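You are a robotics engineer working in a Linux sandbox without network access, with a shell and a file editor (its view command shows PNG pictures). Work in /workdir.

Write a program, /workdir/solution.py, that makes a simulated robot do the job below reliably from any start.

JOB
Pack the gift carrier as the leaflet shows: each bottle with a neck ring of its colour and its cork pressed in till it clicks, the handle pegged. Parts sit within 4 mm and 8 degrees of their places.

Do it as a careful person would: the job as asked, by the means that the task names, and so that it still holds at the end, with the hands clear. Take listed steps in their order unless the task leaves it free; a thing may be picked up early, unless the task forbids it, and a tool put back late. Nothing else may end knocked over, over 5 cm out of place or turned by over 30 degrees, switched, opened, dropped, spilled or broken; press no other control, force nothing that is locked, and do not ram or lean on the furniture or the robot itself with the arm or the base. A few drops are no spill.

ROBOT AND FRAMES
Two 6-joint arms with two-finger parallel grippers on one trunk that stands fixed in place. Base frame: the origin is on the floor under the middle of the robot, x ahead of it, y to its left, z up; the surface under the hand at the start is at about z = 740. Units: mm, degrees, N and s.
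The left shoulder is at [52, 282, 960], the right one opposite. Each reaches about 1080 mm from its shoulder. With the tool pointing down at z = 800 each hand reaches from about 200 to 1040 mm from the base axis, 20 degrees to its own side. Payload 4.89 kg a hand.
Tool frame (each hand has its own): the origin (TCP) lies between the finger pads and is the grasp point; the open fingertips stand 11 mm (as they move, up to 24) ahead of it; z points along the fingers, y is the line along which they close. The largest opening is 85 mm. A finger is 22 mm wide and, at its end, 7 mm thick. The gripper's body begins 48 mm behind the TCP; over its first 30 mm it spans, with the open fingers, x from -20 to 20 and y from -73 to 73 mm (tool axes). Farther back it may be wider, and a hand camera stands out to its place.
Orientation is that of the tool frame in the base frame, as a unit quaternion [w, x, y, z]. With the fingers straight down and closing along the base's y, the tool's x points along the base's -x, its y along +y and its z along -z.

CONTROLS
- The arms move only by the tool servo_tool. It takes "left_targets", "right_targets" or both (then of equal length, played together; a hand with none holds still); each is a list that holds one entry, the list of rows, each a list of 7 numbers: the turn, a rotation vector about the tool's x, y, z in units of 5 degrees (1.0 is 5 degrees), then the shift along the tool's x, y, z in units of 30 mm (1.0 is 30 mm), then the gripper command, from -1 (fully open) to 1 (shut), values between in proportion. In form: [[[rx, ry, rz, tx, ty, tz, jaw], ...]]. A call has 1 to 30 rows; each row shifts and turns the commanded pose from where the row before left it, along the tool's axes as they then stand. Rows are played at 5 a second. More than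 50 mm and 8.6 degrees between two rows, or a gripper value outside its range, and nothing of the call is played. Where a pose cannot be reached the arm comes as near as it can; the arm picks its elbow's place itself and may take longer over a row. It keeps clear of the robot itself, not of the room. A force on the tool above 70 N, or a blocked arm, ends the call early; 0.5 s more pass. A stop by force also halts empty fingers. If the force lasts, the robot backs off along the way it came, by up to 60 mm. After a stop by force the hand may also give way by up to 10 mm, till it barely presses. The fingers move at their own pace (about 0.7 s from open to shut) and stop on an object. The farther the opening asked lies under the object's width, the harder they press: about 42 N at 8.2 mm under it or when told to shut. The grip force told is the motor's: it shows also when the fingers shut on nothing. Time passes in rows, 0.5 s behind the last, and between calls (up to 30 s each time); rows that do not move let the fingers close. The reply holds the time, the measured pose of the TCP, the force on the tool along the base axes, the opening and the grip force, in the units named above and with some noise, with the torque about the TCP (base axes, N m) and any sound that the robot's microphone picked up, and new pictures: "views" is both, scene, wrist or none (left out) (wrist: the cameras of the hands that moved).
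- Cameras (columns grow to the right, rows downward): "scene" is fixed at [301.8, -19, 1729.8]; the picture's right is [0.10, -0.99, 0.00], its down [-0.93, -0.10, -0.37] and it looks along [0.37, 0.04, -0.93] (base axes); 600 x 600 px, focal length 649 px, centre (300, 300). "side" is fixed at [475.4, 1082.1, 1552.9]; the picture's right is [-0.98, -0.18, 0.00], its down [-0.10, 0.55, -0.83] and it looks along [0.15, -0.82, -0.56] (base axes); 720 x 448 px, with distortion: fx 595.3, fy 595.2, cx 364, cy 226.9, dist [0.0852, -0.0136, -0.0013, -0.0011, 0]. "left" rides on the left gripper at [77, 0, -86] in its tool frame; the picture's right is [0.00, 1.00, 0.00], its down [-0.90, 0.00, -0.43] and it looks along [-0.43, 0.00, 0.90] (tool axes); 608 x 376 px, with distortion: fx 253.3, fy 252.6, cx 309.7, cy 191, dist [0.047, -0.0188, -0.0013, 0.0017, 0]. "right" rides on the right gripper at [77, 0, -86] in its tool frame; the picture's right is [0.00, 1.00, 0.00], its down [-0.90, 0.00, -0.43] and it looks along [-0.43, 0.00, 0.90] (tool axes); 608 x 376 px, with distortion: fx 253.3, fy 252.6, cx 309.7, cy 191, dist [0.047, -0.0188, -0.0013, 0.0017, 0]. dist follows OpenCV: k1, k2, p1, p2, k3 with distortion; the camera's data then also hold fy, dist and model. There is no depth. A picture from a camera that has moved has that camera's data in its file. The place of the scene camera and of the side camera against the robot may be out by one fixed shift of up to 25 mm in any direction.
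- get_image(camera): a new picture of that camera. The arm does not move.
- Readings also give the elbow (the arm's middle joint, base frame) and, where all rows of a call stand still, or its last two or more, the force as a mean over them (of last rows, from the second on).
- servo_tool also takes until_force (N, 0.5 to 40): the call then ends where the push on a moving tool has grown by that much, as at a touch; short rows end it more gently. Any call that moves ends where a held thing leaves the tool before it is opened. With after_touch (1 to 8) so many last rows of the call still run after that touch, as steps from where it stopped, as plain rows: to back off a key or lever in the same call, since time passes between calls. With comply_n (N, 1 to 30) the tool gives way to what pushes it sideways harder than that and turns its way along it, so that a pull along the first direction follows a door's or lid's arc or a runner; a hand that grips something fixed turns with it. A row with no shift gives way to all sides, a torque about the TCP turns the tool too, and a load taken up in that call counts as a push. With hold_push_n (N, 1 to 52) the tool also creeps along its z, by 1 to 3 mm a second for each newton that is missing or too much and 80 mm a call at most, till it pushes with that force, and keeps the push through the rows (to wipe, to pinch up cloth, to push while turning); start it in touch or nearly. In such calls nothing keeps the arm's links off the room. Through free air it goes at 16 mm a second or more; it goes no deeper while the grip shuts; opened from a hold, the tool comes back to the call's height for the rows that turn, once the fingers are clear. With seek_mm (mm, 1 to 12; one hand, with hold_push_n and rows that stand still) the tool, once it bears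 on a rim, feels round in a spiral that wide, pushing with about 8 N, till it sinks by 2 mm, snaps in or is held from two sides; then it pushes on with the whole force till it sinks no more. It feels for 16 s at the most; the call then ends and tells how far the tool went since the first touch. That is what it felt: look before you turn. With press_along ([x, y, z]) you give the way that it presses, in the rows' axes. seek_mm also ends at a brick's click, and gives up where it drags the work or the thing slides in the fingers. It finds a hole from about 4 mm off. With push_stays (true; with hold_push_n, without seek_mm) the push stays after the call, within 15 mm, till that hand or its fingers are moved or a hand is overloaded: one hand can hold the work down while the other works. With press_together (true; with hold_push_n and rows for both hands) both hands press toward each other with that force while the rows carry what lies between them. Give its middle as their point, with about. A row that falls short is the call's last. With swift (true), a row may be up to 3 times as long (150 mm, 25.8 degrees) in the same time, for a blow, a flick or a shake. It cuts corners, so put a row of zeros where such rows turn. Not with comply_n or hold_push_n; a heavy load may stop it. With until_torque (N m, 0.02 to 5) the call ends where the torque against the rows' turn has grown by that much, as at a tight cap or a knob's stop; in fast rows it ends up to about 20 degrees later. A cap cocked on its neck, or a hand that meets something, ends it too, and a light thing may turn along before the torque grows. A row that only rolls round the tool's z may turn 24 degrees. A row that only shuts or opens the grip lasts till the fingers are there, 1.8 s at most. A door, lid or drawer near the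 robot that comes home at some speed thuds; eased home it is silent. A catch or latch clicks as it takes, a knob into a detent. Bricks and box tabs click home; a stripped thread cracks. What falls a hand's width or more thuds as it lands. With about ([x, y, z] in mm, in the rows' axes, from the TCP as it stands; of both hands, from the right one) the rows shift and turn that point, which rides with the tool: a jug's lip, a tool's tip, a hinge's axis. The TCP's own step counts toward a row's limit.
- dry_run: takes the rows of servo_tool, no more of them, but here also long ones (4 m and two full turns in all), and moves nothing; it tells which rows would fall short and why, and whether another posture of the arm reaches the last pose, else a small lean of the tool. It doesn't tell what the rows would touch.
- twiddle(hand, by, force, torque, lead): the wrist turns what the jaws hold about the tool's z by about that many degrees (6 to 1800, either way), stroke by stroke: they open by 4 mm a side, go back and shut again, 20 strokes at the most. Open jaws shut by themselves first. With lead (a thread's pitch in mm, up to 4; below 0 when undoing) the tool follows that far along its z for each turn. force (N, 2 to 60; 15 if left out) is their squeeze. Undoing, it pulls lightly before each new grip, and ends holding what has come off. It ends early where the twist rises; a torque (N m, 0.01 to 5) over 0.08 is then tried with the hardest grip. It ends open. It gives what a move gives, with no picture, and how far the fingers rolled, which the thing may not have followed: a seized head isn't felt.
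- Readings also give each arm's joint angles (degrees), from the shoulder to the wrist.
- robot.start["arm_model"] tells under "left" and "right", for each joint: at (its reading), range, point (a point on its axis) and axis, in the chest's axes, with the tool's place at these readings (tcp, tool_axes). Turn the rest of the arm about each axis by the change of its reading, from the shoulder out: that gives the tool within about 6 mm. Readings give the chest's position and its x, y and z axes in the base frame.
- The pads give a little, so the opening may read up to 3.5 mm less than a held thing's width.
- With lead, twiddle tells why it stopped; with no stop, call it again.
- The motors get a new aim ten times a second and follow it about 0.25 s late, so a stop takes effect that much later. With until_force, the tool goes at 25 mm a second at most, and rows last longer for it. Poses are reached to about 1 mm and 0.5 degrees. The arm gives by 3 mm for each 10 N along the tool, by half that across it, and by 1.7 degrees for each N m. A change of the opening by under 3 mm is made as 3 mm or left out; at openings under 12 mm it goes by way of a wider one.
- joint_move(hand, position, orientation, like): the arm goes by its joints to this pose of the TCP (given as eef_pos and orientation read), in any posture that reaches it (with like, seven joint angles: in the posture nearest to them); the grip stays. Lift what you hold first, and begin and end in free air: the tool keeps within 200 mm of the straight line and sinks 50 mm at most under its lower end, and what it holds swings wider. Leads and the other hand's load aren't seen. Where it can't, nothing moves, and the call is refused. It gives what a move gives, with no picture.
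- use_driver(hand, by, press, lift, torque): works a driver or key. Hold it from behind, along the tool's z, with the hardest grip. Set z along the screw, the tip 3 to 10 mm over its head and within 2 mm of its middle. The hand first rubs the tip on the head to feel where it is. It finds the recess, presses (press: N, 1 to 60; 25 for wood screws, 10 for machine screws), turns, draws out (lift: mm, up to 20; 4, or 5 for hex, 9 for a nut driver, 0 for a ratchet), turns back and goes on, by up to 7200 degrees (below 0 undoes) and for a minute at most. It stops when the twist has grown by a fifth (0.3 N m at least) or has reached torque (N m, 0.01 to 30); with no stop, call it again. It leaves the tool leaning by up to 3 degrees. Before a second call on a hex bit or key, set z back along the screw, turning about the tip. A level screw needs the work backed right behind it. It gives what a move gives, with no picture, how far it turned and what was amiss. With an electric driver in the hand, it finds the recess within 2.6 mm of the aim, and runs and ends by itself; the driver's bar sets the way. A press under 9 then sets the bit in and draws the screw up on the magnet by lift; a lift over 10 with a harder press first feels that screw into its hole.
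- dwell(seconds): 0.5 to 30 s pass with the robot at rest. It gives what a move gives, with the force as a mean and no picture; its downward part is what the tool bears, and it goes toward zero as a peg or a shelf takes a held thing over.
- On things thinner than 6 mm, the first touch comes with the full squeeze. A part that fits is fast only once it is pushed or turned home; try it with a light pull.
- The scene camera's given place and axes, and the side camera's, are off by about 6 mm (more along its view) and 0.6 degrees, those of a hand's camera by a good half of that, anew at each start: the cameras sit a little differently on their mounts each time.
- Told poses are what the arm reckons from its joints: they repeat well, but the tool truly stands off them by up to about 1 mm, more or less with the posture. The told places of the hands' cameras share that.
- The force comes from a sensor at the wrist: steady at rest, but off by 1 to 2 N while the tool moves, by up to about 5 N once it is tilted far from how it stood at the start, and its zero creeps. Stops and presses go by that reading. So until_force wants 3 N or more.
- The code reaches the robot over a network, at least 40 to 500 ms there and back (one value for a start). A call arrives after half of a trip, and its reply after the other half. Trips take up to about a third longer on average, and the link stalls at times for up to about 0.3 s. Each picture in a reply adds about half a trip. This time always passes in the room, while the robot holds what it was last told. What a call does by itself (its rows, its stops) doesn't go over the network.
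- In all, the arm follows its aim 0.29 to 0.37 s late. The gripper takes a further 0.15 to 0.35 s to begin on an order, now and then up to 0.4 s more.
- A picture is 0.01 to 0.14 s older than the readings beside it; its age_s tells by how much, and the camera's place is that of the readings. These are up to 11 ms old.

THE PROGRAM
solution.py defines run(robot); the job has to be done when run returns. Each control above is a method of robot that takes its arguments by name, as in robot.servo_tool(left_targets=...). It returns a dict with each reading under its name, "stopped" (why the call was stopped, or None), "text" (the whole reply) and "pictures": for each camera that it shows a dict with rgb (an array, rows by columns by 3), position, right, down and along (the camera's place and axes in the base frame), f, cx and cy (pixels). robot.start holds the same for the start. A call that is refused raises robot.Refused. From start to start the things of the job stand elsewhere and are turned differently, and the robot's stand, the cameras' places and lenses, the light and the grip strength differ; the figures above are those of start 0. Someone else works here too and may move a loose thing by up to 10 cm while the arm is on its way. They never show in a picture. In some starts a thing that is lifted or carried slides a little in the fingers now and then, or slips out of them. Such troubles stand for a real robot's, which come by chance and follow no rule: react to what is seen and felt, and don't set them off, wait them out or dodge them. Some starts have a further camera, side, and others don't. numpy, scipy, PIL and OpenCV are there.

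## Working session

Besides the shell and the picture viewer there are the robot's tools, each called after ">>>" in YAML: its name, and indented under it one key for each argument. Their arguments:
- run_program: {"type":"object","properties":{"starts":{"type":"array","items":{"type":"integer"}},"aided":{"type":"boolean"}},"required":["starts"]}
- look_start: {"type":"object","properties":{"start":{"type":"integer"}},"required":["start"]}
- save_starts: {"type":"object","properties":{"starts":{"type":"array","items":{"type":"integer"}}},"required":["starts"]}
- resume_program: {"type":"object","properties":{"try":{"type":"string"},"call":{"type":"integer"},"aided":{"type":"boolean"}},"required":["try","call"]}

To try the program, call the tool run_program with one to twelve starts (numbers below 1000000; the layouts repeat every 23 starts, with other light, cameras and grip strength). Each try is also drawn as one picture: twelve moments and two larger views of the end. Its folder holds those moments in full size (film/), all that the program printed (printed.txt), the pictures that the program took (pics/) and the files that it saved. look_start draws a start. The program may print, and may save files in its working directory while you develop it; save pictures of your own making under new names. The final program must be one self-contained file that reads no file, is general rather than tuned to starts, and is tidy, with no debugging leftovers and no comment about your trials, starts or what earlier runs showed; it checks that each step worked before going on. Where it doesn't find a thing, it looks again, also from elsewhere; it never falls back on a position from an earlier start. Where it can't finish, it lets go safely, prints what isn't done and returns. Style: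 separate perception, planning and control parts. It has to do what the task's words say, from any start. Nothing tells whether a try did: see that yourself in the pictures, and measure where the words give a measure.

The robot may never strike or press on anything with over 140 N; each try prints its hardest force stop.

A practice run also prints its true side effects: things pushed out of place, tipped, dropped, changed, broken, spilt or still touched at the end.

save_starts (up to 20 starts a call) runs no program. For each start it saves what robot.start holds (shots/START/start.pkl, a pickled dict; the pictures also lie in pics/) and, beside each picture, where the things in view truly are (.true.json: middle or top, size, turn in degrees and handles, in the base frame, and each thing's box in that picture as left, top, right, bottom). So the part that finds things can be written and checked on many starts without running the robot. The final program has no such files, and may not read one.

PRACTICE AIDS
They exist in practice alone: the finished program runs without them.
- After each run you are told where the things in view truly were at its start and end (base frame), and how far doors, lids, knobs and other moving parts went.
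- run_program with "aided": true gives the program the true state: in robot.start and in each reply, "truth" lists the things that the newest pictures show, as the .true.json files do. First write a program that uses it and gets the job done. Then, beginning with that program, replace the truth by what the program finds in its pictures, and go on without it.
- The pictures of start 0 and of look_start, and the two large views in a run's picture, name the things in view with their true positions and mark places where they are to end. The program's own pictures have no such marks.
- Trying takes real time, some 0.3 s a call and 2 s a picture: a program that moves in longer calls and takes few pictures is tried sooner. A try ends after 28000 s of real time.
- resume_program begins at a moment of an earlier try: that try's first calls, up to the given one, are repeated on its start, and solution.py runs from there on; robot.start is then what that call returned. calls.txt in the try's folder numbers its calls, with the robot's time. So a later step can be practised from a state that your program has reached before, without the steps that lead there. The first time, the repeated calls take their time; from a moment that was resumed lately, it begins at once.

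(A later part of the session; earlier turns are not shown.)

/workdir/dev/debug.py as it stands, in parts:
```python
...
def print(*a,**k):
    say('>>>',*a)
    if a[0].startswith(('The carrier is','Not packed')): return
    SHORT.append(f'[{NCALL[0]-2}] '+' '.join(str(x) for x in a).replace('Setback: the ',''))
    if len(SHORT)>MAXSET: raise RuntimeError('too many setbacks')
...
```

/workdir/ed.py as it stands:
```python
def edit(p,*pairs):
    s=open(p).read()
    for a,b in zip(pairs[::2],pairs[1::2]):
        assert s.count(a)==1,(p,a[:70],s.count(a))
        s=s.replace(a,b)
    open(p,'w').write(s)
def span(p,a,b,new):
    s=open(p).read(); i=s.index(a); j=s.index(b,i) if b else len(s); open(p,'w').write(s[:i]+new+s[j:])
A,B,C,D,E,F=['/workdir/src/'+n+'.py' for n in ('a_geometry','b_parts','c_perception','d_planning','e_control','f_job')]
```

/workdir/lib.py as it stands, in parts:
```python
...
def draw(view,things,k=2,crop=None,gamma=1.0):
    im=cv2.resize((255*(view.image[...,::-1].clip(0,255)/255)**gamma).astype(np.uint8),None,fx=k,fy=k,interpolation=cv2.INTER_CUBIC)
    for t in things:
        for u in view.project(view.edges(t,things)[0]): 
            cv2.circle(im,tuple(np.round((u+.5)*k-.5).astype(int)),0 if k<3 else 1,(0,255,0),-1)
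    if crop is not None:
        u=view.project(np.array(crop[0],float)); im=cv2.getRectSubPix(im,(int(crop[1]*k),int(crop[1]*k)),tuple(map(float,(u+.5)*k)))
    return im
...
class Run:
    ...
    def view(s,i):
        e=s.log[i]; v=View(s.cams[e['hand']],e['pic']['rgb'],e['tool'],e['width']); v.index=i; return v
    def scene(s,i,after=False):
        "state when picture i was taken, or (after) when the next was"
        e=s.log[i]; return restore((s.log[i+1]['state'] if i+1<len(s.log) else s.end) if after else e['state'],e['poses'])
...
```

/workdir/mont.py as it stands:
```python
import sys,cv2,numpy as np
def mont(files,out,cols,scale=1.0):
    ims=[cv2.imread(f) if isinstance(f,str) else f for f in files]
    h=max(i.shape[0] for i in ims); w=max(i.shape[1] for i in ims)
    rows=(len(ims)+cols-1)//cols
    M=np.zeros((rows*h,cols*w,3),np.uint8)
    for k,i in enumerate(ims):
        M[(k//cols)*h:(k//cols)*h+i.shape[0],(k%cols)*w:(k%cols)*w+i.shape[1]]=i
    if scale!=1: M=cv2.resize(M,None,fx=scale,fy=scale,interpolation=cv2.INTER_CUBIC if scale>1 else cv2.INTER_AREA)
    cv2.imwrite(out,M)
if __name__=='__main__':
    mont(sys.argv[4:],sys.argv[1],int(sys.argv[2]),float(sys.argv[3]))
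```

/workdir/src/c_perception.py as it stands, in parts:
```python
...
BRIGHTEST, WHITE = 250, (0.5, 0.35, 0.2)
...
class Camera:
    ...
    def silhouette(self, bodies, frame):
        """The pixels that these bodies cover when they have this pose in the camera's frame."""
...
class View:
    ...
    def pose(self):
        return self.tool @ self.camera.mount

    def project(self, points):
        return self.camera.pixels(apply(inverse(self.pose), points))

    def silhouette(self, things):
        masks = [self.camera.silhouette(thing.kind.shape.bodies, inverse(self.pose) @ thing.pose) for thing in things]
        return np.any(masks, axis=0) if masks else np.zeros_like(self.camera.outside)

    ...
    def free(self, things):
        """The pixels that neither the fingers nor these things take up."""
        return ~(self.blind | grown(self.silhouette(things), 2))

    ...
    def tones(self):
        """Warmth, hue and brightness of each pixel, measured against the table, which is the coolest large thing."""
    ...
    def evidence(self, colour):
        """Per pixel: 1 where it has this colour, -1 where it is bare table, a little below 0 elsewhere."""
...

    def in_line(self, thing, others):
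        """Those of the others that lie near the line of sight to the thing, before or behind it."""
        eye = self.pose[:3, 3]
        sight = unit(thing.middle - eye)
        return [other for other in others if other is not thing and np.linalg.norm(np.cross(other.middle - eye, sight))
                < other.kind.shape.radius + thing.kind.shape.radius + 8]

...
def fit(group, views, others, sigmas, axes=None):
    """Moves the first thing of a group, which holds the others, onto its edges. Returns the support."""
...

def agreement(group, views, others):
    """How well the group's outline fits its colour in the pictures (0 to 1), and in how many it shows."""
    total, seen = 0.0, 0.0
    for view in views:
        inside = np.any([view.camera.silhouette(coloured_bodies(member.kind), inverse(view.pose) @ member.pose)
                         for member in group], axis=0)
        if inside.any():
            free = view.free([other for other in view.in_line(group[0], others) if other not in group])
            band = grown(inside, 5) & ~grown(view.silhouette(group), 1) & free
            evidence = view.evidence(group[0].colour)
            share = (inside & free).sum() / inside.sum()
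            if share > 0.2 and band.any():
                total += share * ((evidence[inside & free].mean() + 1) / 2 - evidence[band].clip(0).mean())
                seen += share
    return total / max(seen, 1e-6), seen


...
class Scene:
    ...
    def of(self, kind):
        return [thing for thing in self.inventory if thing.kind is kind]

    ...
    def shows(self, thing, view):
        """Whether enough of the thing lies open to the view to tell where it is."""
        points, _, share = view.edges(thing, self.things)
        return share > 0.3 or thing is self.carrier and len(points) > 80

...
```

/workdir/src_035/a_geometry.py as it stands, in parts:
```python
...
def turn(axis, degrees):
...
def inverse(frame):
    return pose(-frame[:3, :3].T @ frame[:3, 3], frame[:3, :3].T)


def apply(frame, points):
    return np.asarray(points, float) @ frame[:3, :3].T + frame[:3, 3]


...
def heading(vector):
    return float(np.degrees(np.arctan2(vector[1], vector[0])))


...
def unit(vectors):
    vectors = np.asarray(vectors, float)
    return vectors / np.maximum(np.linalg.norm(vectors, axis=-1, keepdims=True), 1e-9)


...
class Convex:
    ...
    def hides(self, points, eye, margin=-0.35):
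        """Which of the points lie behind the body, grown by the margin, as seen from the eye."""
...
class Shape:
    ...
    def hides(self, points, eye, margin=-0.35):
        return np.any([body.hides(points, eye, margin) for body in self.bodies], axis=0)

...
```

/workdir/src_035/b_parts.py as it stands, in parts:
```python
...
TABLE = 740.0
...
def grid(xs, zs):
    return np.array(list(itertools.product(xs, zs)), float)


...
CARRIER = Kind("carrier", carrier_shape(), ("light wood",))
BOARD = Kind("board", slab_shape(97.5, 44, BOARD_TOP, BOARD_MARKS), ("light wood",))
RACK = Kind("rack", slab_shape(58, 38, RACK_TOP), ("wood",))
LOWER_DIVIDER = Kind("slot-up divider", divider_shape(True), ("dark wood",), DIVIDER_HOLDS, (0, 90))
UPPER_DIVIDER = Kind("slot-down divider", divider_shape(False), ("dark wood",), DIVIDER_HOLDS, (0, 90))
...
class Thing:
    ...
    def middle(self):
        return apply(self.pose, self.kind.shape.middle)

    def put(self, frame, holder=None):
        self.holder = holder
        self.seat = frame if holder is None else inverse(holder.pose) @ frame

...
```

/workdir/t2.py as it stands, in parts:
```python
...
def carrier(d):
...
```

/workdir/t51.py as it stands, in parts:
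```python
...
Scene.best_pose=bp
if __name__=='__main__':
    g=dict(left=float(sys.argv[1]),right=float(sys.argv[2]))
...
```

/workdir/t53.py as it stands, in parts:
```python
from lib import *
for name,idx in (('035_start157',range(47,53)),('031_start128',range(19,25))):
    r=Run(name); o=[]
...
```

View /workdir/v/a.png

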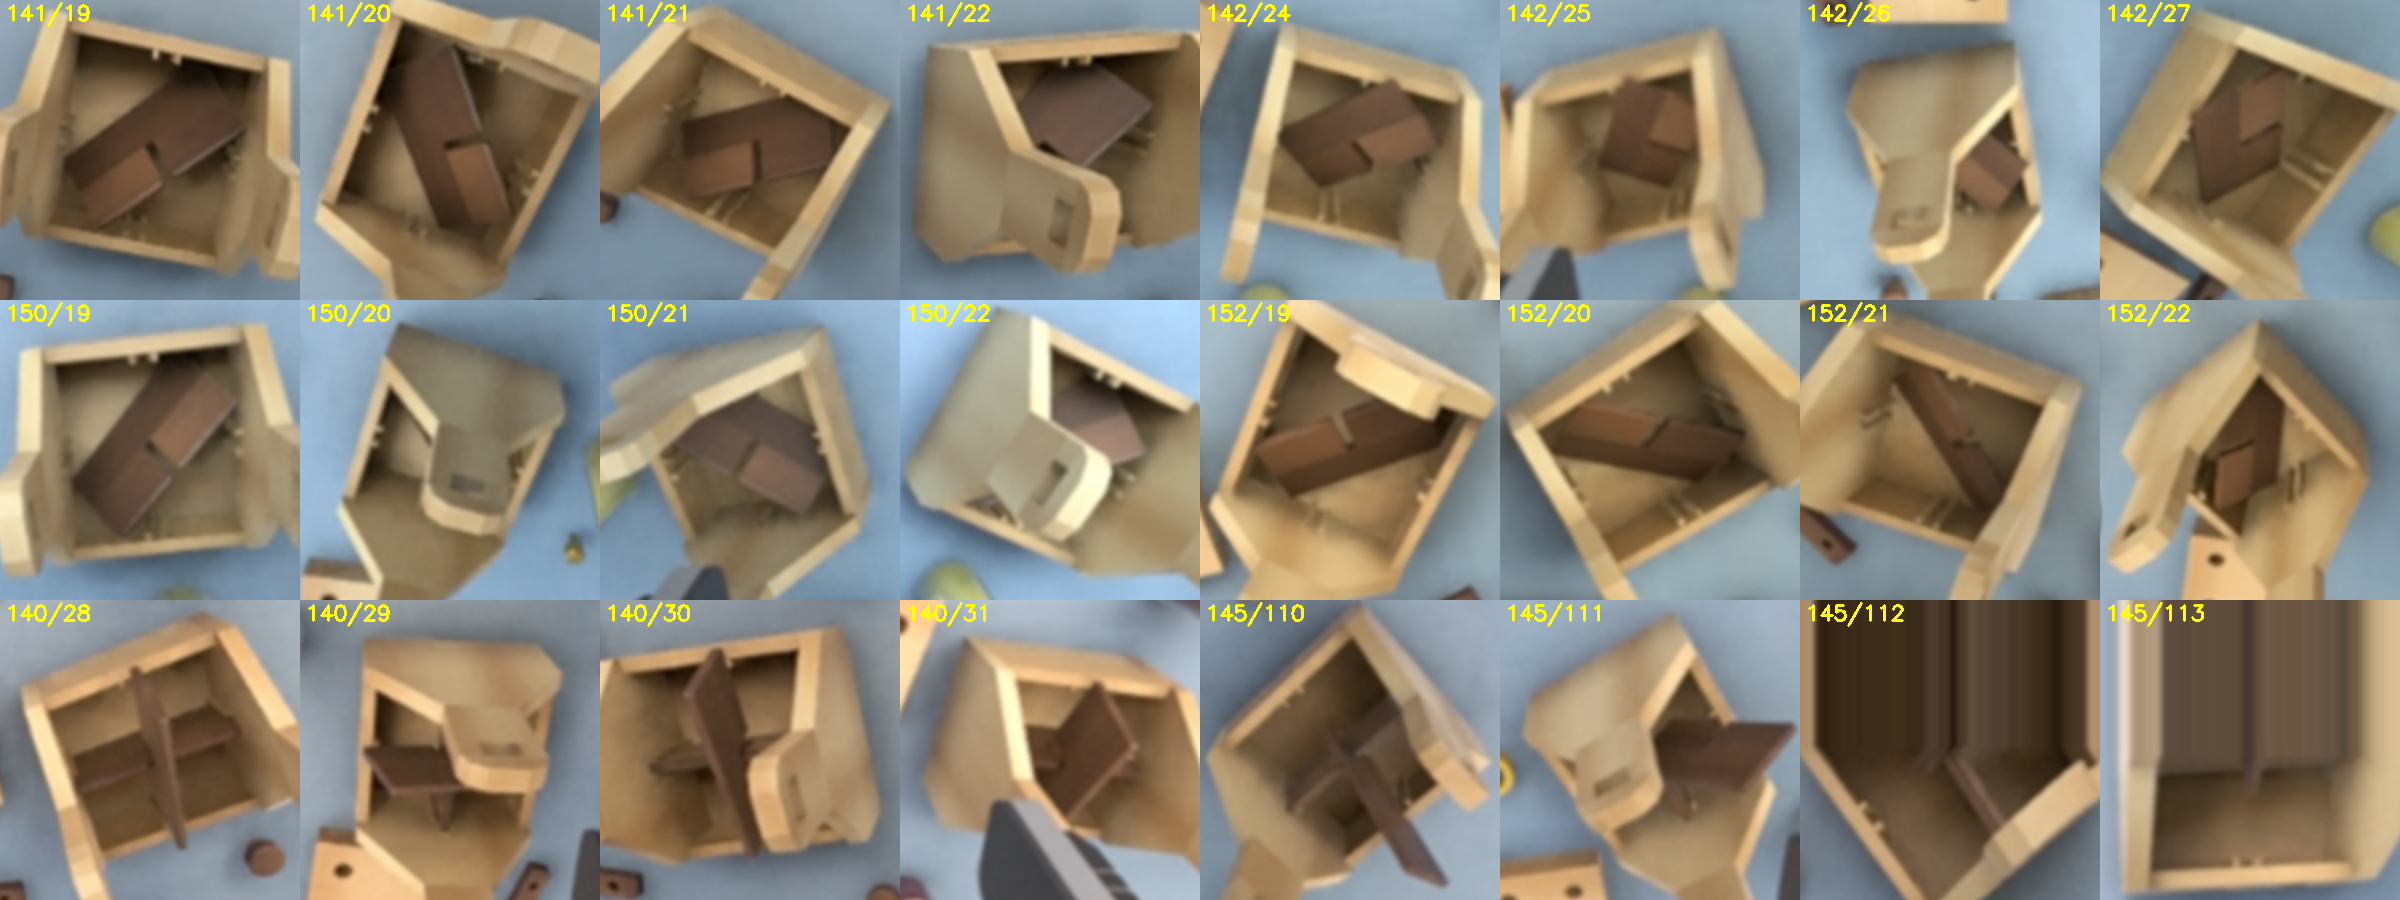

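```bash
cd /workdir && export OMP_NUM_THREADS=1 && sed -n 34,48p runs/036_start145/log.txt | cut -c1-200; cat > t55.py <<'E'
from lib import *
r=Run('036_start145'); o=[]
for i in range(17,23):
    e=r.log[i]; T=[u for u in e['truth'] if 'divider' in u['name']]
    if i==17: print(T)
    c=[u for u in T if u['tilt']!=180 or u['centre'][2]!=772]
    c=c[0]['centre'] if c else (640,330,760)
    sc=r.scene(i); im=draw(r.view(i),sc.things,2.5,crop=(c,160),gamma=.8); cv2.putText(im,f'{i}',(5,20),0,.7,(0,255,255),2); o.append(im)
mont(o,'v/a.png',6)
E
python3 t55.py
```

```text
>>> Setback: the slot-up divider cannot be found.
  search 3 ['slot-up divider']
  search 6 ['slot-up divider']
  search 9 ['slot-up divider']
  search 12 ['slot-up divider']
  search 14 ['slot-up divider']
  search 3 [('slot-up divider', [636.0, 328.0, 773.0], np.float64(1.0))]
TAKE slot-up divider [635.9 328.1 746.7] call 201 t696 left c3.7 +0/111>-0/22 tip [-16.9   0.   44.5]
    v89 rack ok [ 0.4 -0.3  0.1  0.  -0.  -0.2] e0.60 c0.98 
    v89 slot-up divider ok [ 0.2 -0.3  0.1  0.  -0.  -0.2] e0.64 ERR[-0.9  1.8 -5.2] tilt 8/0.0
    v90 rack ok [ 0.1  0.3  0.2 -0.   0.  -0.1] e0.57 c0.97 
    v90 slot-up divider ok [ 0.1  0.3  0.2 -0.   0.1 -0.2] e0.63 ERR[-0.8  2.1 -5. ] tilt 8/0.1
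    feel 209 free [ 0.1  0.2 -0.5] F [-0.1  0.   0.1] M [ 10 -60  10]
    open 0 4.9 grip 37.9 F [-0.2 -0.2  0.4]
    v91 aside SLID e0.44 [ 0.5 -1.1  0.4] e0.72 [-4.2 -7.4  8. ] ERR[0.4 0.  0.2] tilt 8/8.1
[{'name': 'slotted divider', 'centre': [637.0, 326.0, 778.0], 'size': [95.0, 5.0, 52.0], 'yaw': -69.0, 'tilt': 8, 'foot_top_z': [746.0, 810.0]}, {'name': 'slotted divider', 'centre': [676.0, 346.0, 772.0], 'size': [95.0, 5.0, 52.0], 'yaw': -69.0, 'tilt': 180, 'foot_top_z': [746.0, 798.0]}]
```

View /workdir/v/a.png

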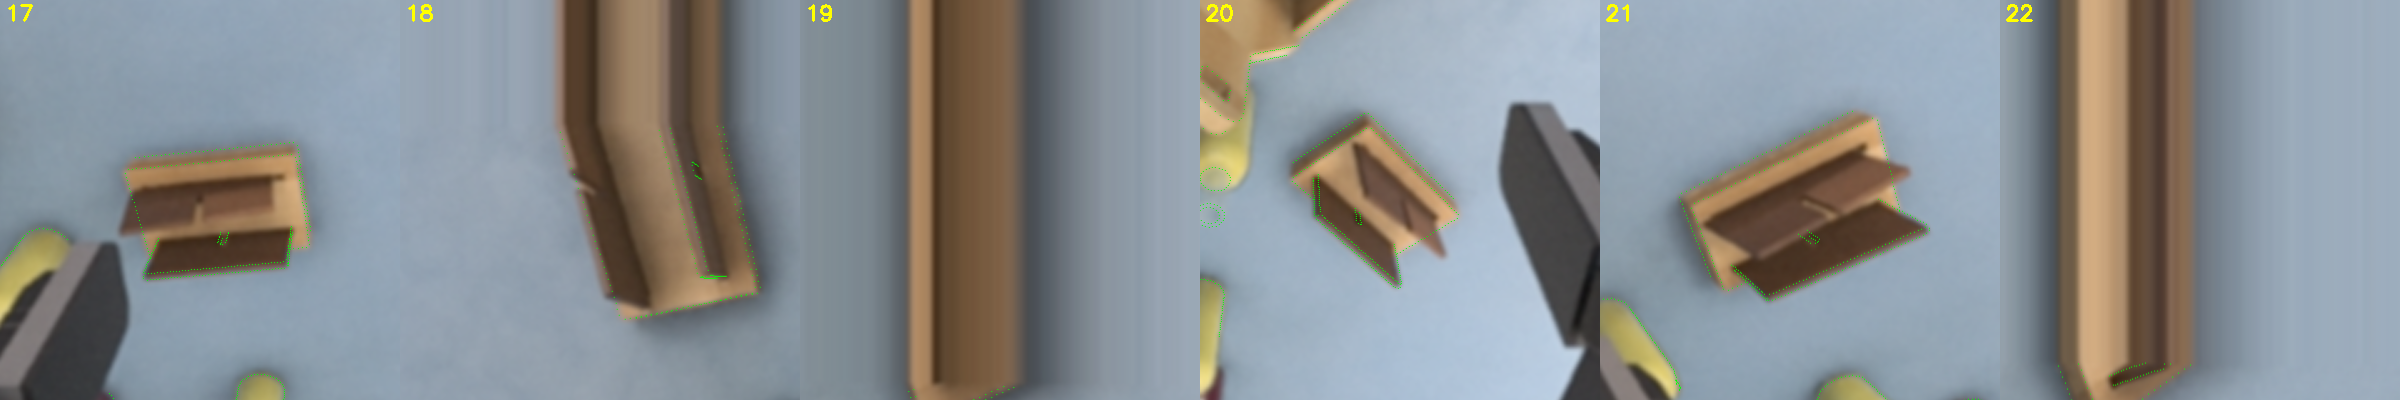

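```bash
cd /workdir && export OMP_NUM_THREADS=1 && python3 - <<'E'
from ed import *
edit(C,'''def agreement(group, views, others):
''','''def colour_volume(colour, views, known, spots):
    """For spots in space: the evidence for this colour, averaged over the views; none counts where a spot is hidden."""
    total = np.zeros(spots.shape[:-1])
    for view in views:
        picture = view.evidence(colour) * view.free([other for other in known if other.colour == colour])
        values = ndimage.map_coordinates(picture, np.moveaxis(view.project(spots)[..., ::-1], -1, 0), order=1)
        for other in known:
            local, behind = inverse(other.pose), values != 0
            behind[behind] = ndimage.map_coordinates(view.silhouette([other]), view.project(spots[behind]).T[::-1], order=0)
            behind[behind] = other.kind.shape.hides(apply(local, spots[behind]), apply(local, view.pose[:3, 3]))
            values[behind] = 0
        total += values / len(views)
    return total


def likely_slants(thing, views, known):
    """Poses at any slant, near its last, in which a long part takes up the spots that show its colour best."""
    cell, size, shape = 3.0, np.array([80, 80, 44]), thing.kind.shape
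    corner = np.array([*thing.last_pose[:2, 3] - cell * size[:2] / 2, TABLE])
    volume = colour_volume(thing.colour, views, known, corner + cell * np.stack(np.indices(size), axis=-1))
    points = (grid(np.linspace(-1, 1, 9), np.linspace(-1, 1, 4)) @ np.eye(3)[::2]) * (shape.corners.max(axis=0) - shape.middle)
    chance = np.random.default_rng(0)
    middles = corner + cell * np.argwhere(volume > 0.4 * volume.max())
    middles, turns = middles[chance.integers(len(middles), size=8000)], Rotation.random(8000, random_state=0)
    for spread in (10, 8, 6, 4, 3, 2, 1.5, 1, 0):
        cells = (middles[:, None] + points @ turns.as_matrix().swapaxes(1, 2) - corner) / cell
        scores = ndimage.map_coordinates(volume, np.moveaxis(cells, -1, 0), order=1, cval=-0.3).mean(axis=1)
        best = np.argsort(-scores)[:80].repeat(100)
        middles = middles[best] + 0.5 * spread * chance.normal(size=(8000, 3))
        turns = Rotation.from_rotvec(spread * chance.normal(size=(8000, 3)), degrees=True) * turns[best]
    return scores.max(), pose(middles[0], turns[0].as_matrix())


def agreement(group, views, others):
''')
E
cat > t56.py <<'E'
from lib import *
cases={'141':('036_start141',-6,6,LOWER_DIVIDER),'142':('036_start142',-6,6,LOWER_DIVIDER),'150':('036_start150',-6,6,LOWER_DIVIDER),'152':('036_start152',-6,6,LOWER_DIVIDER),'154':('036_start154',-6,6,LOWER_DIVIDER),
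'140':('036_start140',-6,6,UPPER_DIVIDER),'144':('036_start144',-6,6,UPPER_DIVIDER),'145':('036_start145',-6,6,UPPER_DIVIDER),'146':('036_start146',-6,6,UPPER_DIVIDER),'148':('036_start148',-6,6,UPPER_DIVIDER),'149':('036_start149',-6,6,UPPER_DIVIDER),'153':('036_start153',-6,6,UPPER_DIVIDER),
'145r':('036_start145',17,6,LOWER_DIVIDER),'145s':('036_start145',17,14,LOWER_DIVIDER),'128':('031_start128',19,6,LOWER_DIVIDER),'157':('035_start157',47,6,LOWER_DIVIDER)}
def case(key):
    name,a,n,kind=cases[key]; r=Run(name); a%=len(r.log); views=[r.view(i) for i in range(a,min(a+n,len(r.log)))]
    sc=r.scene(a); t=sc.of(kind)[0]; t.seat=t.holder=None
    for i in range(a-1,0,-1):
        p=r.scene(i).of(kind)[0]
        if p.is_found: t.last_pose=p.pose; break
    T={(tuple(u['centre']),u['yaw'],u['tilt']) for e in r.log[a:a+n] for u in e['truth'] or [] if 'divider' in u['name']}
    return sc,t,views,T
if __name__=='__main__':
  for key in sys.argv[1:]:
    sc,t,views,T=case(key); t0=time.time()
    s,f=likely_slants(t,views,sc.things); dt=time.time()-t0; out=[]
    for roll in (0,180):
        t.put(f@turn('x',roll)@pose(-t.kind.shape.middle)); m=t.middle
        e=[fit([t],views,sc.things,sg,t.pose@pose(t.kind.shape.middle)) for sg in ((4,4,4,5,5,5),(2,2,2,3,3,3))]
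        out.append('%s>%s yaw %.0f tilt %.0f e%.2f %.2f'%(m.round(),t.middle.round(),heading(t.pose[:3,0]),np.degrees(np.arccos(t.pose[2,2])),*e))
    print(key,'%.0fs/%.0fs s%.2f'%(dt,time.time()-t0,s),*out,min(T,key=lambda u:np.linalg.norm(u[0]-t.middle)+5*(u[2] in (0,180)),default=None),flush=True)
E
(python3 t56.py 141 142 150 152 154 145r 145s 128 > o1.txt 2>&1 &  python3 t56.py 140 144 145 146 148 149 153 157 > o2.txt 2>&1; wait); cat o1.txt o2.txt
```

```text
141 3s/4s s0.90 [794. 274. 812.]>[793. 277. 811.] yaw 63 tilt 73 e0.13 0.13 [794. 274. 812.]>[790. 276. 811.] yaw 67 tilt 110 e0.11 0.11 ((821.0, 262.0, 767.0), 124.0, 48)
142 3s/4s s0.93 [823. -23. 804.]>[821. -22. 804.] yaw -148 tilt 106 e0.13 0.14 [823. -23. 804.]>[822. -23. 805.] yaw -153 tilt 75 e0.13 0.13 ((847.0, -32.0, 773.0), -39.0, 94)
150 3s/4s s0.95 [745.  87. 816.]>[745.  84. 818.] yaw -82 tilt 111 e0.18 0.21 [745.  87. 816.]>[745.  86. 813.] yaw -75 tilt 70 e0.19 0.17 ((774.0, 89.0, 767.0), -55.0, 48)
152 3s/4s s0.97 [757.  40. 796.]>[754.  38. 794.] yaw 171 tilt 90 e0.15 0.15 [757.  40. 796.]>[755.  38. 794.] yaw 169 tilt 90 e0.14 0.15 ((764.0, 51.0, 767.0), 94.0, 48)
154 3s/4s s0.91 [811. 247. 816.]>[808. 247. 816.] yaw 138 tilt 74 e0.18 0.19 [811. 247. 816.]>[807. 247. 817.] yaw 138 tilt 106 e0.18 0.19 ((844.0, 222.0, 767.0), 126.0, 48)
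145r 2s/2s s0.54 [635. 328. 767.]>[636. 328. 765.] yaw 111 tilt 71 e0.23 0.24 [635. 328. 767.]>[637. 325. 766.] yaw 110 tilt 109 e0.24 0.26 ((637.0, 326.0, 778.0), -69.0, 8)
145s 3s/4s s0.34 [636. 322. 767.]>[640. 322. 764.] yaw 110 tilt 110 e0.24 0.24 [636. 322. 767.]>[640. 322. 764.] yaw 110 tilt 72 e0.24 0.24 ((637.0, 326.0, 778.0), -69.0, 8)
128 3s/3s s0.65 [948. 177. 797.]>[947. 174. 795.] yaw 146 tilt 133 e0.17 0.18 [948. 177. 797.]>[941. 177. 798.] yaw 143 tilt 44 e0.18 0.23 ((939.0, 177.0, 771.0), 138.0, 30)
140 3s/4s s0.70 [814. 145. 801.]>[810. 144. 803.] yaw -57 tilt 105 e0.17 0.18 [814. 145. 801.]>[809. 145. 802.] yaw -47 tilt 79 e0.18 0.21 ((850.0, 146.0, 802.0), 3.0, 162)
144 3s/4s s0.74 [758.   9. 793.]>[754.   9. 794.] yaw 89 tilt 35 e0.24 0.25 [758.   9. 793.]>[754.  10. 793.] yaw 90 tilt 145 e0.25 0.26 ((797.0, 6.0, 801.0), -178.0, 162)
145 3s/4s s0.87 [738.   7. 796.]>[737.   8. 792.] yaw -179 tilt 90 e0.25 0.25 [738.   7. 796.]>[737.   4. 792.] yaw -177 tilt 90 e0.25 0.26 ((633.0, 99.0, 774.0), -158.0, 0)
146 3s/4s s0.69 [769.  -4. 793.]>[765.  -5. 788.] yaw -12 tilt 91 e0.20 0.21 [769.  -4. 793.]>[765.  -4. 791.] yaw -10 tilt 89 e0.16 0.16 ((806.0, 9.0, 802.0), -179.0, 162)
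148 3s/4s s0.66 [886.  84. 800.]>[888.  83. 800.] yaw 18 tilt 151 e0.15 0.15 [886.  84. 800.]>[888.  83. 799.] yaw 17 tilt 30 e0.16 0.16 ((891.0, 117.0, 801.0), -91.0, 162)
149 2s/3s s0.68 [616. -54. 801.]>[613. -55. 809.] yaw -126 tilt 94 e0.25 0.25 [616. -54. 801.]>[614. -55. 809.] yaw -128 tilt 86 e0.24 0.25 ((593.0, 54.0, 801.0), 42.0, 162)
153 3s/3s s0.68 [790. 106. 806.]>[789. 110. 804.] yaw 116 tilt 50 e0.19 0.20 [790. 106. 806.]>[787. 112. 804.] yaw 117 tilt 126 e0.18 0.24 ((827.0, 108.0, 802.0), -170.0, 162)
157 3s/3s s0.91 [792. 178. 797.]>[793. 179. 797.] yaw -152 tilt 138 e0.19 0.20 [792. 178. 797.]>[786. 177. 798.] yaw -151 tilt 43 e0.19 0.20 None
```

```bash
cd /workdir && export OMP_NUM_THREADS=1 && cat > t57.py <<'E'
from t56 import *
o=[]
for key in ('141','140','157'):
    sc,t,views,T=case(key)
    for v in views[:2]:
        u=v.project(sc.carrier.middle-(0,0,50)); crop=lambda im:cv2.resize(cv2.getRectSubPix(im,(130,130),tuple(map(float,u))),None,fx=2.2,fy=2.2)
        g=lambda a:crop(cv2.cvtColor((a*255).clip(0,255).astype(np.uint8),cv2.COLOR_GRAY2BGR))
        w,h,b=v.tones
        o+=[crop(v.image[...,::-1].clip(0,255).astype(np.uint8)),g((v.evidence('dark wood')+1)/2),g(w/1.5),g((h-.2)/.6)]
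mont(o,'v/a.png',8)
E
python3 t57.py
```

```text
(no output)
```

View /workdir/v/a.png

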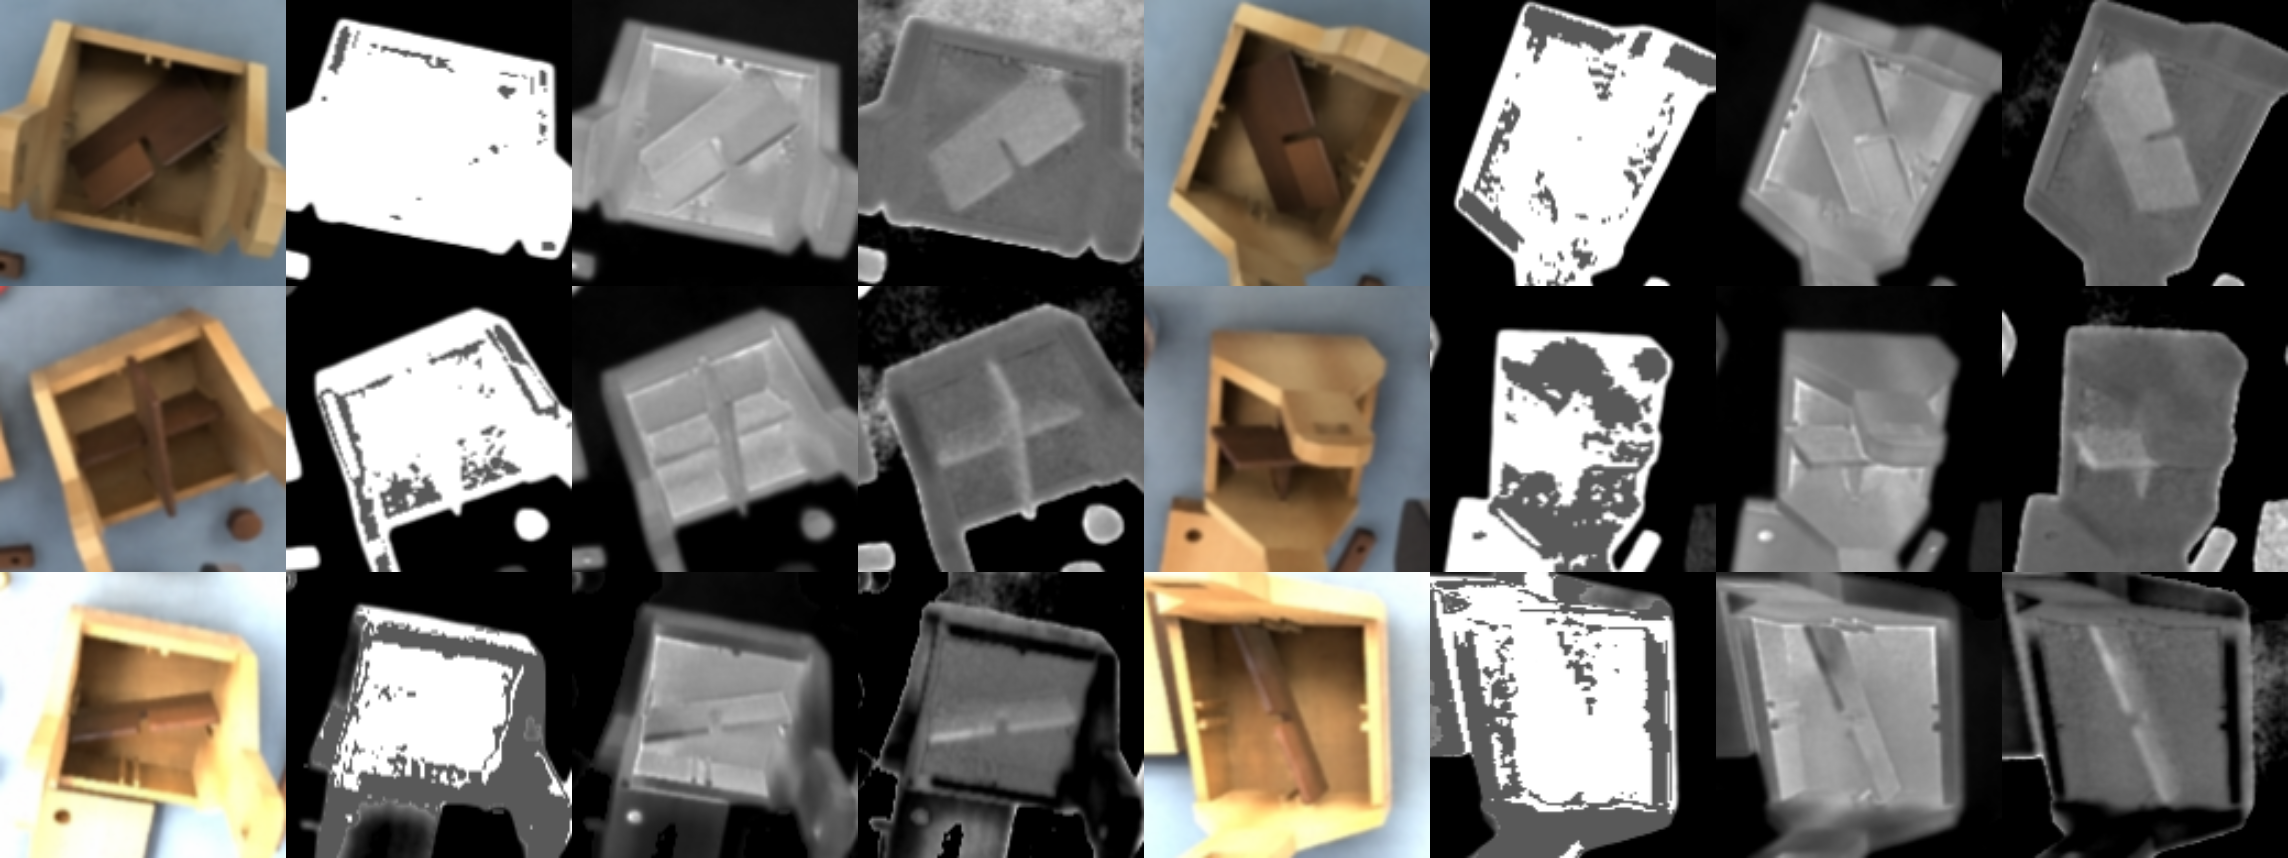

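```bash
cd /workdir && export OMP_NUM_THREADS=1 && python3 - <<'E'
from ed import *
edit(C,'''    def in_line(self, thing, others):
''','''    def dark_wood(self, known):
        """The evidence for dark wood, told from the yellower wood of the known things; none where they are dark too."""
        hue, wooden = self.tones[1], self.silhouette([thing for thing in known if thing.kind in (CARRIER, BOARD, RACK)])
        light = np.median(np.append(hue[wooden & ~self.blind & (self.image[..., 0] < BRIGHTEST)], 0.42))
        evidence = np.minimum(self.evidence("dark wood"), np.clip((hue - light - 0.055) / 0.03, -1, 1))
        return evidence * self.free([thing for thing in known if thing.colour == "dark wood"])

    def in_line(self, thing, others):
''','''        picture = view.evidence(colour) * view.free([other for other in known if other.colour == colour])
''','''        picture = view.dark_wood(known)
''')
E
sed -i "s/if p.is_found: t.last_pose=p.pose; break/if p.is_found: t.last_pose=p.pose if key=='145r' or key=='145s' else sc.carrier.pose; break/" t56.py
(python3 t56.py 141 142 150 152 154 145r 145s 128 > o1.txt 2>&1 &  python3 t56.py 140 144 145 146 148 149 153 157 > o2.txt 2>&1; wait); cat o1.txt o2.txt
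```

```text
141 4s/5s s0.45 [810. 265. 794.]>[807. 268. 793.] yaw 79 tilt 78 e0.13 0.13 [810. 265. 794.]>[810. 268. 795.] yaw 58 tilt 97 e0.13 0.11 ((821.0, 262.0, 767.0), 124.0, 48)
142 3s/4s s0.50 [830. -23. 790.]>[825. -23. 786.] yaw -180 tilt 91 e0.10 0.14 [830. -23. 790.]>[828. -23. 788.] yaw -176 tilt 91 e0.09 0.09 ((847.0, -32.0, 773.0), -39.0, 94)
150 3s/4s s0.40 [774.  94. 793.]>[774.  99. 794.] yaw -161 tilt 95 e0.14 0.13 [774.  94. 793.]>[773.  97. 790.] yaw -161 tilt 84 e0.12 0.13 ((774.0, 89.0, 767.0), -55.0, 48)
152 3s/4s s0.25 [755.  51. 775.]>[753.  53. 776.] yaw 1 tilt 90 e0.16 0.16 [755.  51. 775.]>[751.  54. 778.] yaw 9 tilt 89 e0.18 0.20 ((764.0, 51.0, 767.0), 94.0, 48)
154 3s/4s s0.09 [840. 225. 764.]>[843. 220. 764.] yaw 126 tilt 39 e0.47 0.49 [840. 225. 764.]>[838. 226. 762.] yaw 126 tilt 142 e0.33 0.35 ((844.0, 222.0, 767.0), 126.0, 48)
145r 2s/2s s0.35 [636. 327. 782.]>[636. 326. 783.] yaw 99 tilt 25 e0.24 0.24 [636. 327. 782.]>[636. 327. 781.] yaw 102 tilt 155 e0.22 0.22 ((637.0, 326.0, 778.0), -69.0, 8)
145s 3s/4s s0.18 [636. 327. 781.]>[636. 327. 781.] yaw 102 tilt 154 e0.20 0.20 [636. 327. 781.]>[637. 328. 780.] yaw 100 tilt 26 e0.20 0.21 ((637.0, 326.0, 778.0), -69.0, 8)
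128 3s/3s s0.46 [942. 186. 793.]>[940. 189. 792.] yaw 147 tilt 127 e0.20 0.19 [942. 186. 793.]>[945. 187. 795.] yaw 143 tilt 53 e0.15 0.14 ((939.0, 177.0, 771.0), 138.0, 30)
140 4s/5s s0.16 [842. 131. 794.]>[843. 130. 794.] yaw -74 tilt 93 e0.23 0.24 [842. 131. 794.]>[844. 130. 794.] yaw -75 tilt 88 e0.20 0.23 ((850.0, 146.0, 802.0), 3.0, 162)
144 3s/4s s0.15 [797.   6. 803.]>[798.   6. 803.] yaw -178 tilt 157 e0.40 0.46 [797.   6. 803.]>[797.   6. 802.] yaw -178 tilt 21 e0.42 0.52 ((797.0, 6.0, 801.0), -178.0, 162)
145 3s/3s s0.24 [623. 139. 817.]>[626. 142. 817.] yaw 76 tilt 66 e0.20 0.21 [623. 139. 817.]>[626. 142. 816.] yaw 73 tilt 111 e0.22 0.22 ((622.0, 129.0, 811.0), -69.0, 131)
146 3s/4s s0.12 [808.   9. 801.]>[806.   9. 799.] yaw 1 tilt 27 e0.40 0.41 [808.   9. 801.]>[806.   9. 799.] yaw 1 tilt 153 e0.37 0.39 ((806.0, 9.0, 802.0), -179.0, 162)
148 3s/4s s0.39 [898.  99. 802.]>[904. 104. 797.] yaw -157 tilt 74 e0.31 0.32 [898.  99. 802.]>[898.  98. 803.] yaw -153 tilt 110 e0.20 0.20 ((891.0, 117.0, 801.0), -91.0, 162)
149 2s/3s s0.23 [579.  42. 806.]>[580.  36. 804.] yaw -122 tilt 97 e0.31 0.28 [579.  42. 806.]>[582.  41. 805.] yaw -104 tilt 84 e0.27 0.23 ((593.0, 54.0, 801.0), 42.0, 162)
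153 3s/4s s0.16 [827. 109. 799.]>[827. 108. 801.] yaw -170 tilt 19 e0.62 0.62 [827. 109. 799.]>[827. 109. 801.] yaw -170 tilt 161 e0.58 0.58 ((827.0, 108.0, 802.0), -170.0, 162)
157 3s/4s s0.28 [805. 174. 771.]>[803. 173. 773.] yaw 18 tilt 171 e0.41 0.37 [805. 174. 771.]>[799. 172. 773.] yaw 18 tilt 8 e0.40 0.45 None
```

```bash
cd /workdir && export OMP_NUM_THREADS=1 && python3 - <<'E'
from ed import *
span(C,'def colour_volume(','def agreement(','''def dark_wood_at(spots, view, known):
    """The view's evidence for dark wood at spots in space; there is none where a known thing hides them."""
    pixels = np.moveaxis(view.project(spots)[..., ::-1], -1, 0)
    values = ndimage.map_coordinates(view.dark_wood(known), pixels, order=1)
    for other in known:
        local, behind = inverse(other.pose), ndimage.map_coordinates(view.silhouette([other]), pixels, order=0)
        behind[behind] = other.kind.shape.hides(apply(local, spots[behind]), apply(local, view.pose[:3, 3]))
        values[behind] = 0
    return values


def likely_slant(thing, views, known):
    """The pose of its middle, at any slant near its last, in which a slab best covers the dark wood that shows."""
    cell, size, half = 2.5, np.array([90, 90, 52]), np.ptp(thing.kind.shape.corners, axis=0) / 2
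    corner, chance = np.array([*thing.last_pose[:2, 3] - cell * size[:2] / 2, TABLE]), np.random.default_rng(0)
    spots = corner + cell * np.stack(np.indices(size), axis=-1)
    volume = np.stack([dark_wood_at(spots, view, known) for view in views], axis=-1)
    sights = np.array([unit(view.pose[:3, 3] - spots.mean(axis=(0, 1, 2))) for view in views])
    points = half * np.insert(grid(np.linspace(-0.9, 0.9, 10), np.linspace(-0.83, 0.83, 6)), 1, 0, axis=1)
    middles = chance.choice(spots[volume.sum(axis=-1) >= 0.4 * volume.sum(axis=-1).max()], 8000)
    turns = Rotation.random(8000, random_state=0)
    for spread in (12, 10, 8, 6, 4, 3, 2, 1.5, 1, 0):
        cells = np.round((middles[:, None] + points @ turns.as_matrix().swapaxes(1, 2) - corner) / cell).astype(int)
        covered = volume[tuple(cells.clip(0, size - 1).T)].mean(axis=0)
        scores = (covered * (np.abs(sights @ turns.as_matrix()) @ (half.prod() / half))).sum(axis=1)
        best = np.argsort(-scores)[:80].repeat(100)
        middles = middles[best] + 0.5 * spread * chance.normal(size=(8000, 3))
        turns = Rotation.from_rotvec(spread * chance.normal(size=(8000, 3)), degrees=True) * turns[best]
    return scores.max() / 1000, pose(middles[0], turns[0].as_matrix())


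''')
E
sed -i "s/likely_slants/likely_slant/; s/((4,4,4,5,5,5),(2,2,2,3,3,3))/((3,3,3,4,4,4),(1.5,1.5,1.5,2,2,2))/; s/m=t.middle$/m=t.middle; y0=(heading(t.pose[:3,0]),np.degrees(np.arccos(t.pose[2,2])))/; s/'%s>%s yaw/'%s %d %d>%s yaw/; s/%(m.round(),/%(m.round(),*y0,/" t56.py
(python3 t56.py 141 142 150 152 154 145r 145s 128 > o1.txt 2>&1 &  python3 t56.py 140 144 145 146 148 149 153 157 > o2.txt 2>&1; wait); cat o1.txt o2.txt
```

```text
141 4s/4s s3.42 [822. 263. 771.] 124 129>[822. 263. 766.] yaw 124 tilt 131 e0.47 0.49 [822. 263. 771.] 124 50>[822. 263. 767.] yaw 124 tilt 49 e0.55 0.56 ((821.0, 262.0, 767.0), 124.0, 48)
142 3s/4s s2.33 [846. -28. 768.] 141 85>[846. -30. 771.] yaw 140 tilt 85 e0.45 0.46 [846. -28. 768.] 141 94>[846. -30. 771.] yaw 140 tilt 95 e0.48 0.49 ((847.0, -32.0, 773.0), -39.0, 94)
150 3s/4s s3.16 [775.  92. 764.] 124 49>[774.  91. 764.] yaw 126 tilt 49 e0.56 0.56 [775.  92. 764.] 124 130>[774.  91. 764.] yaw 126 tilt 130 e0.45 0.46 ((774.0, 89.0, 767.0), -55.0, 48)
152 3s/4s s0.85 [761.  53. 763.] -90 44>[765.  50. 766.] yaw -86 tilt 47 e0.49 0.56 [761.  53. 763.] -90 135>[763.  51. 763.] yaw -89 tilt 132 e0.22 0.25 ((764.0, 51.0, 767.0), 94.0, 48)
154 4s/4s s1.86 [936. 372. 795.] -89 5>[934. 372. 793.] yaw -90 tilt 6 e0.09 0.10 [936. 372. 795.] -89 174>[934. 373. 794.] yaw -90 tilt 176 e0.09 0.09 ((858.0, 391.0, 772.0), -83.0, 180)
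145r 2s/2s s1.80 [637. 326. 781.] -68 172>[638. 327. 778.] yaw -70 tilt 172 e0.53 0.51 [637. 326. 781.] -68 7>[638. 327. 778.] yaw -70 tilt 8 e0.60 0.59 ((637.0, 326.0, 778.0), -69.0, 8)
145s 3s/4s s2.49 [637. 325. 781.] 111 7>[637. 327. 778.] yaw 110 tilt 8 e0.60 0.60 [637. 325. 781.] 111 172>[637. 327. 778.] yaw 110 tilt 172 e0.53 0.52 ((637.0, 326.0, 778.0), -69.0, 8)
128 4s/4s s3.51 [1091.  100.  796.] 179 124>[1092.  102.  798.] yaw 178 tilt 126 e0.31 0.32 [1091.  100.  796.] 179 55>[1092.  102.  798.] yaw 177 tilt 54 e0.31 0.31 ((939.0, 177.0, 771.0), 138.0, 30)
140 4s/4s s0.82 [846. 148. 808.] 5 167>[848. 148. 806.] yaw 5 tilt 168 e0.35 0.36 [846. 148. 808.] 5 12>[849. 146. 802.] yaw 3 tilt 17 e0.52 0.59 ((850.0, 146.0, 802.0), 3.0, 162)
144 4s/4s s0.56 [797.   5. 806.] -176 160>[797.   5. 803.] yaw -178 tilt 162 e0.50 0.51 [797.   5. 806.] -176 19>[797.   6. 803.] yaw -178 tilt 18 e0.51 0.54 ((797.0, 6.0, 801.0), -178.0, 162)
145 3s/4s s0.94 [624. 130. 813.] -66 47>[622. 128. 811.] yaw -69 tilt 49 e0.53 0.53 [624. 130. 813.] -66 132>[622. 128. 811.] yaw -69 tilt 130 e0.50 0.50 ((622.0, 129.0, 811.0), -69.0, 131)
146 4s/4s s0.40 [804.   9. 806.] 2 15>[806.   9. 804.] yaw 1 tilt 18 e0.49 0.53 [804.   9. 806.] 2 164>[806.   9. 803.] yaw 0 tilt 163 e0.49 0.51 ((806.0, 9.0, 802.0), -179.0, 162)
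148 3s/4s s1.51 [1017.  -12.  881.] 98 119>[1017.  -12.  882.] yaw 99 tilt 119 e0.17 0.17 [1017.  -12.  881.] 98 60>[1018.  -12.  881.] yaw 100 tilt 61 e0.13 0.13 ((891.0, 117.0, 801.0), -91.0, 162)
149 3s/3s s0.58 [590.  52. 810.] 43 163>[593.  53. 804.] yaw 42 tilt 162 e0.54 0.56 [590.  52. 810.] 43 16>[593.  53. 804.] yaw 42 tilt 18 e0.47 0.59 ((593.0, 54.0, 801.0), 42.0, 162)
153 3s/4s s0.69 [825. 109. 806.] 10 164>[827. 109. 802.] yaw 10 tilt 163 e0.54 0.57 [825. 109. 806.] 10 15>[827. 109. 803.] yaw 10 tilt 17 e0.55 0.59 ((827.0, 108.0, 802.0), -170.0, 162)
157 3s/4s s1.49 [797. 175. 780.] 19 2>[798. 176. 774.] yaw 17 tilt 1 e0.48 0.62 [797. 175. 780.] 19 177>[797. 176. 774.] yaw 17 tilt 179 e0.41 0.50 None
```

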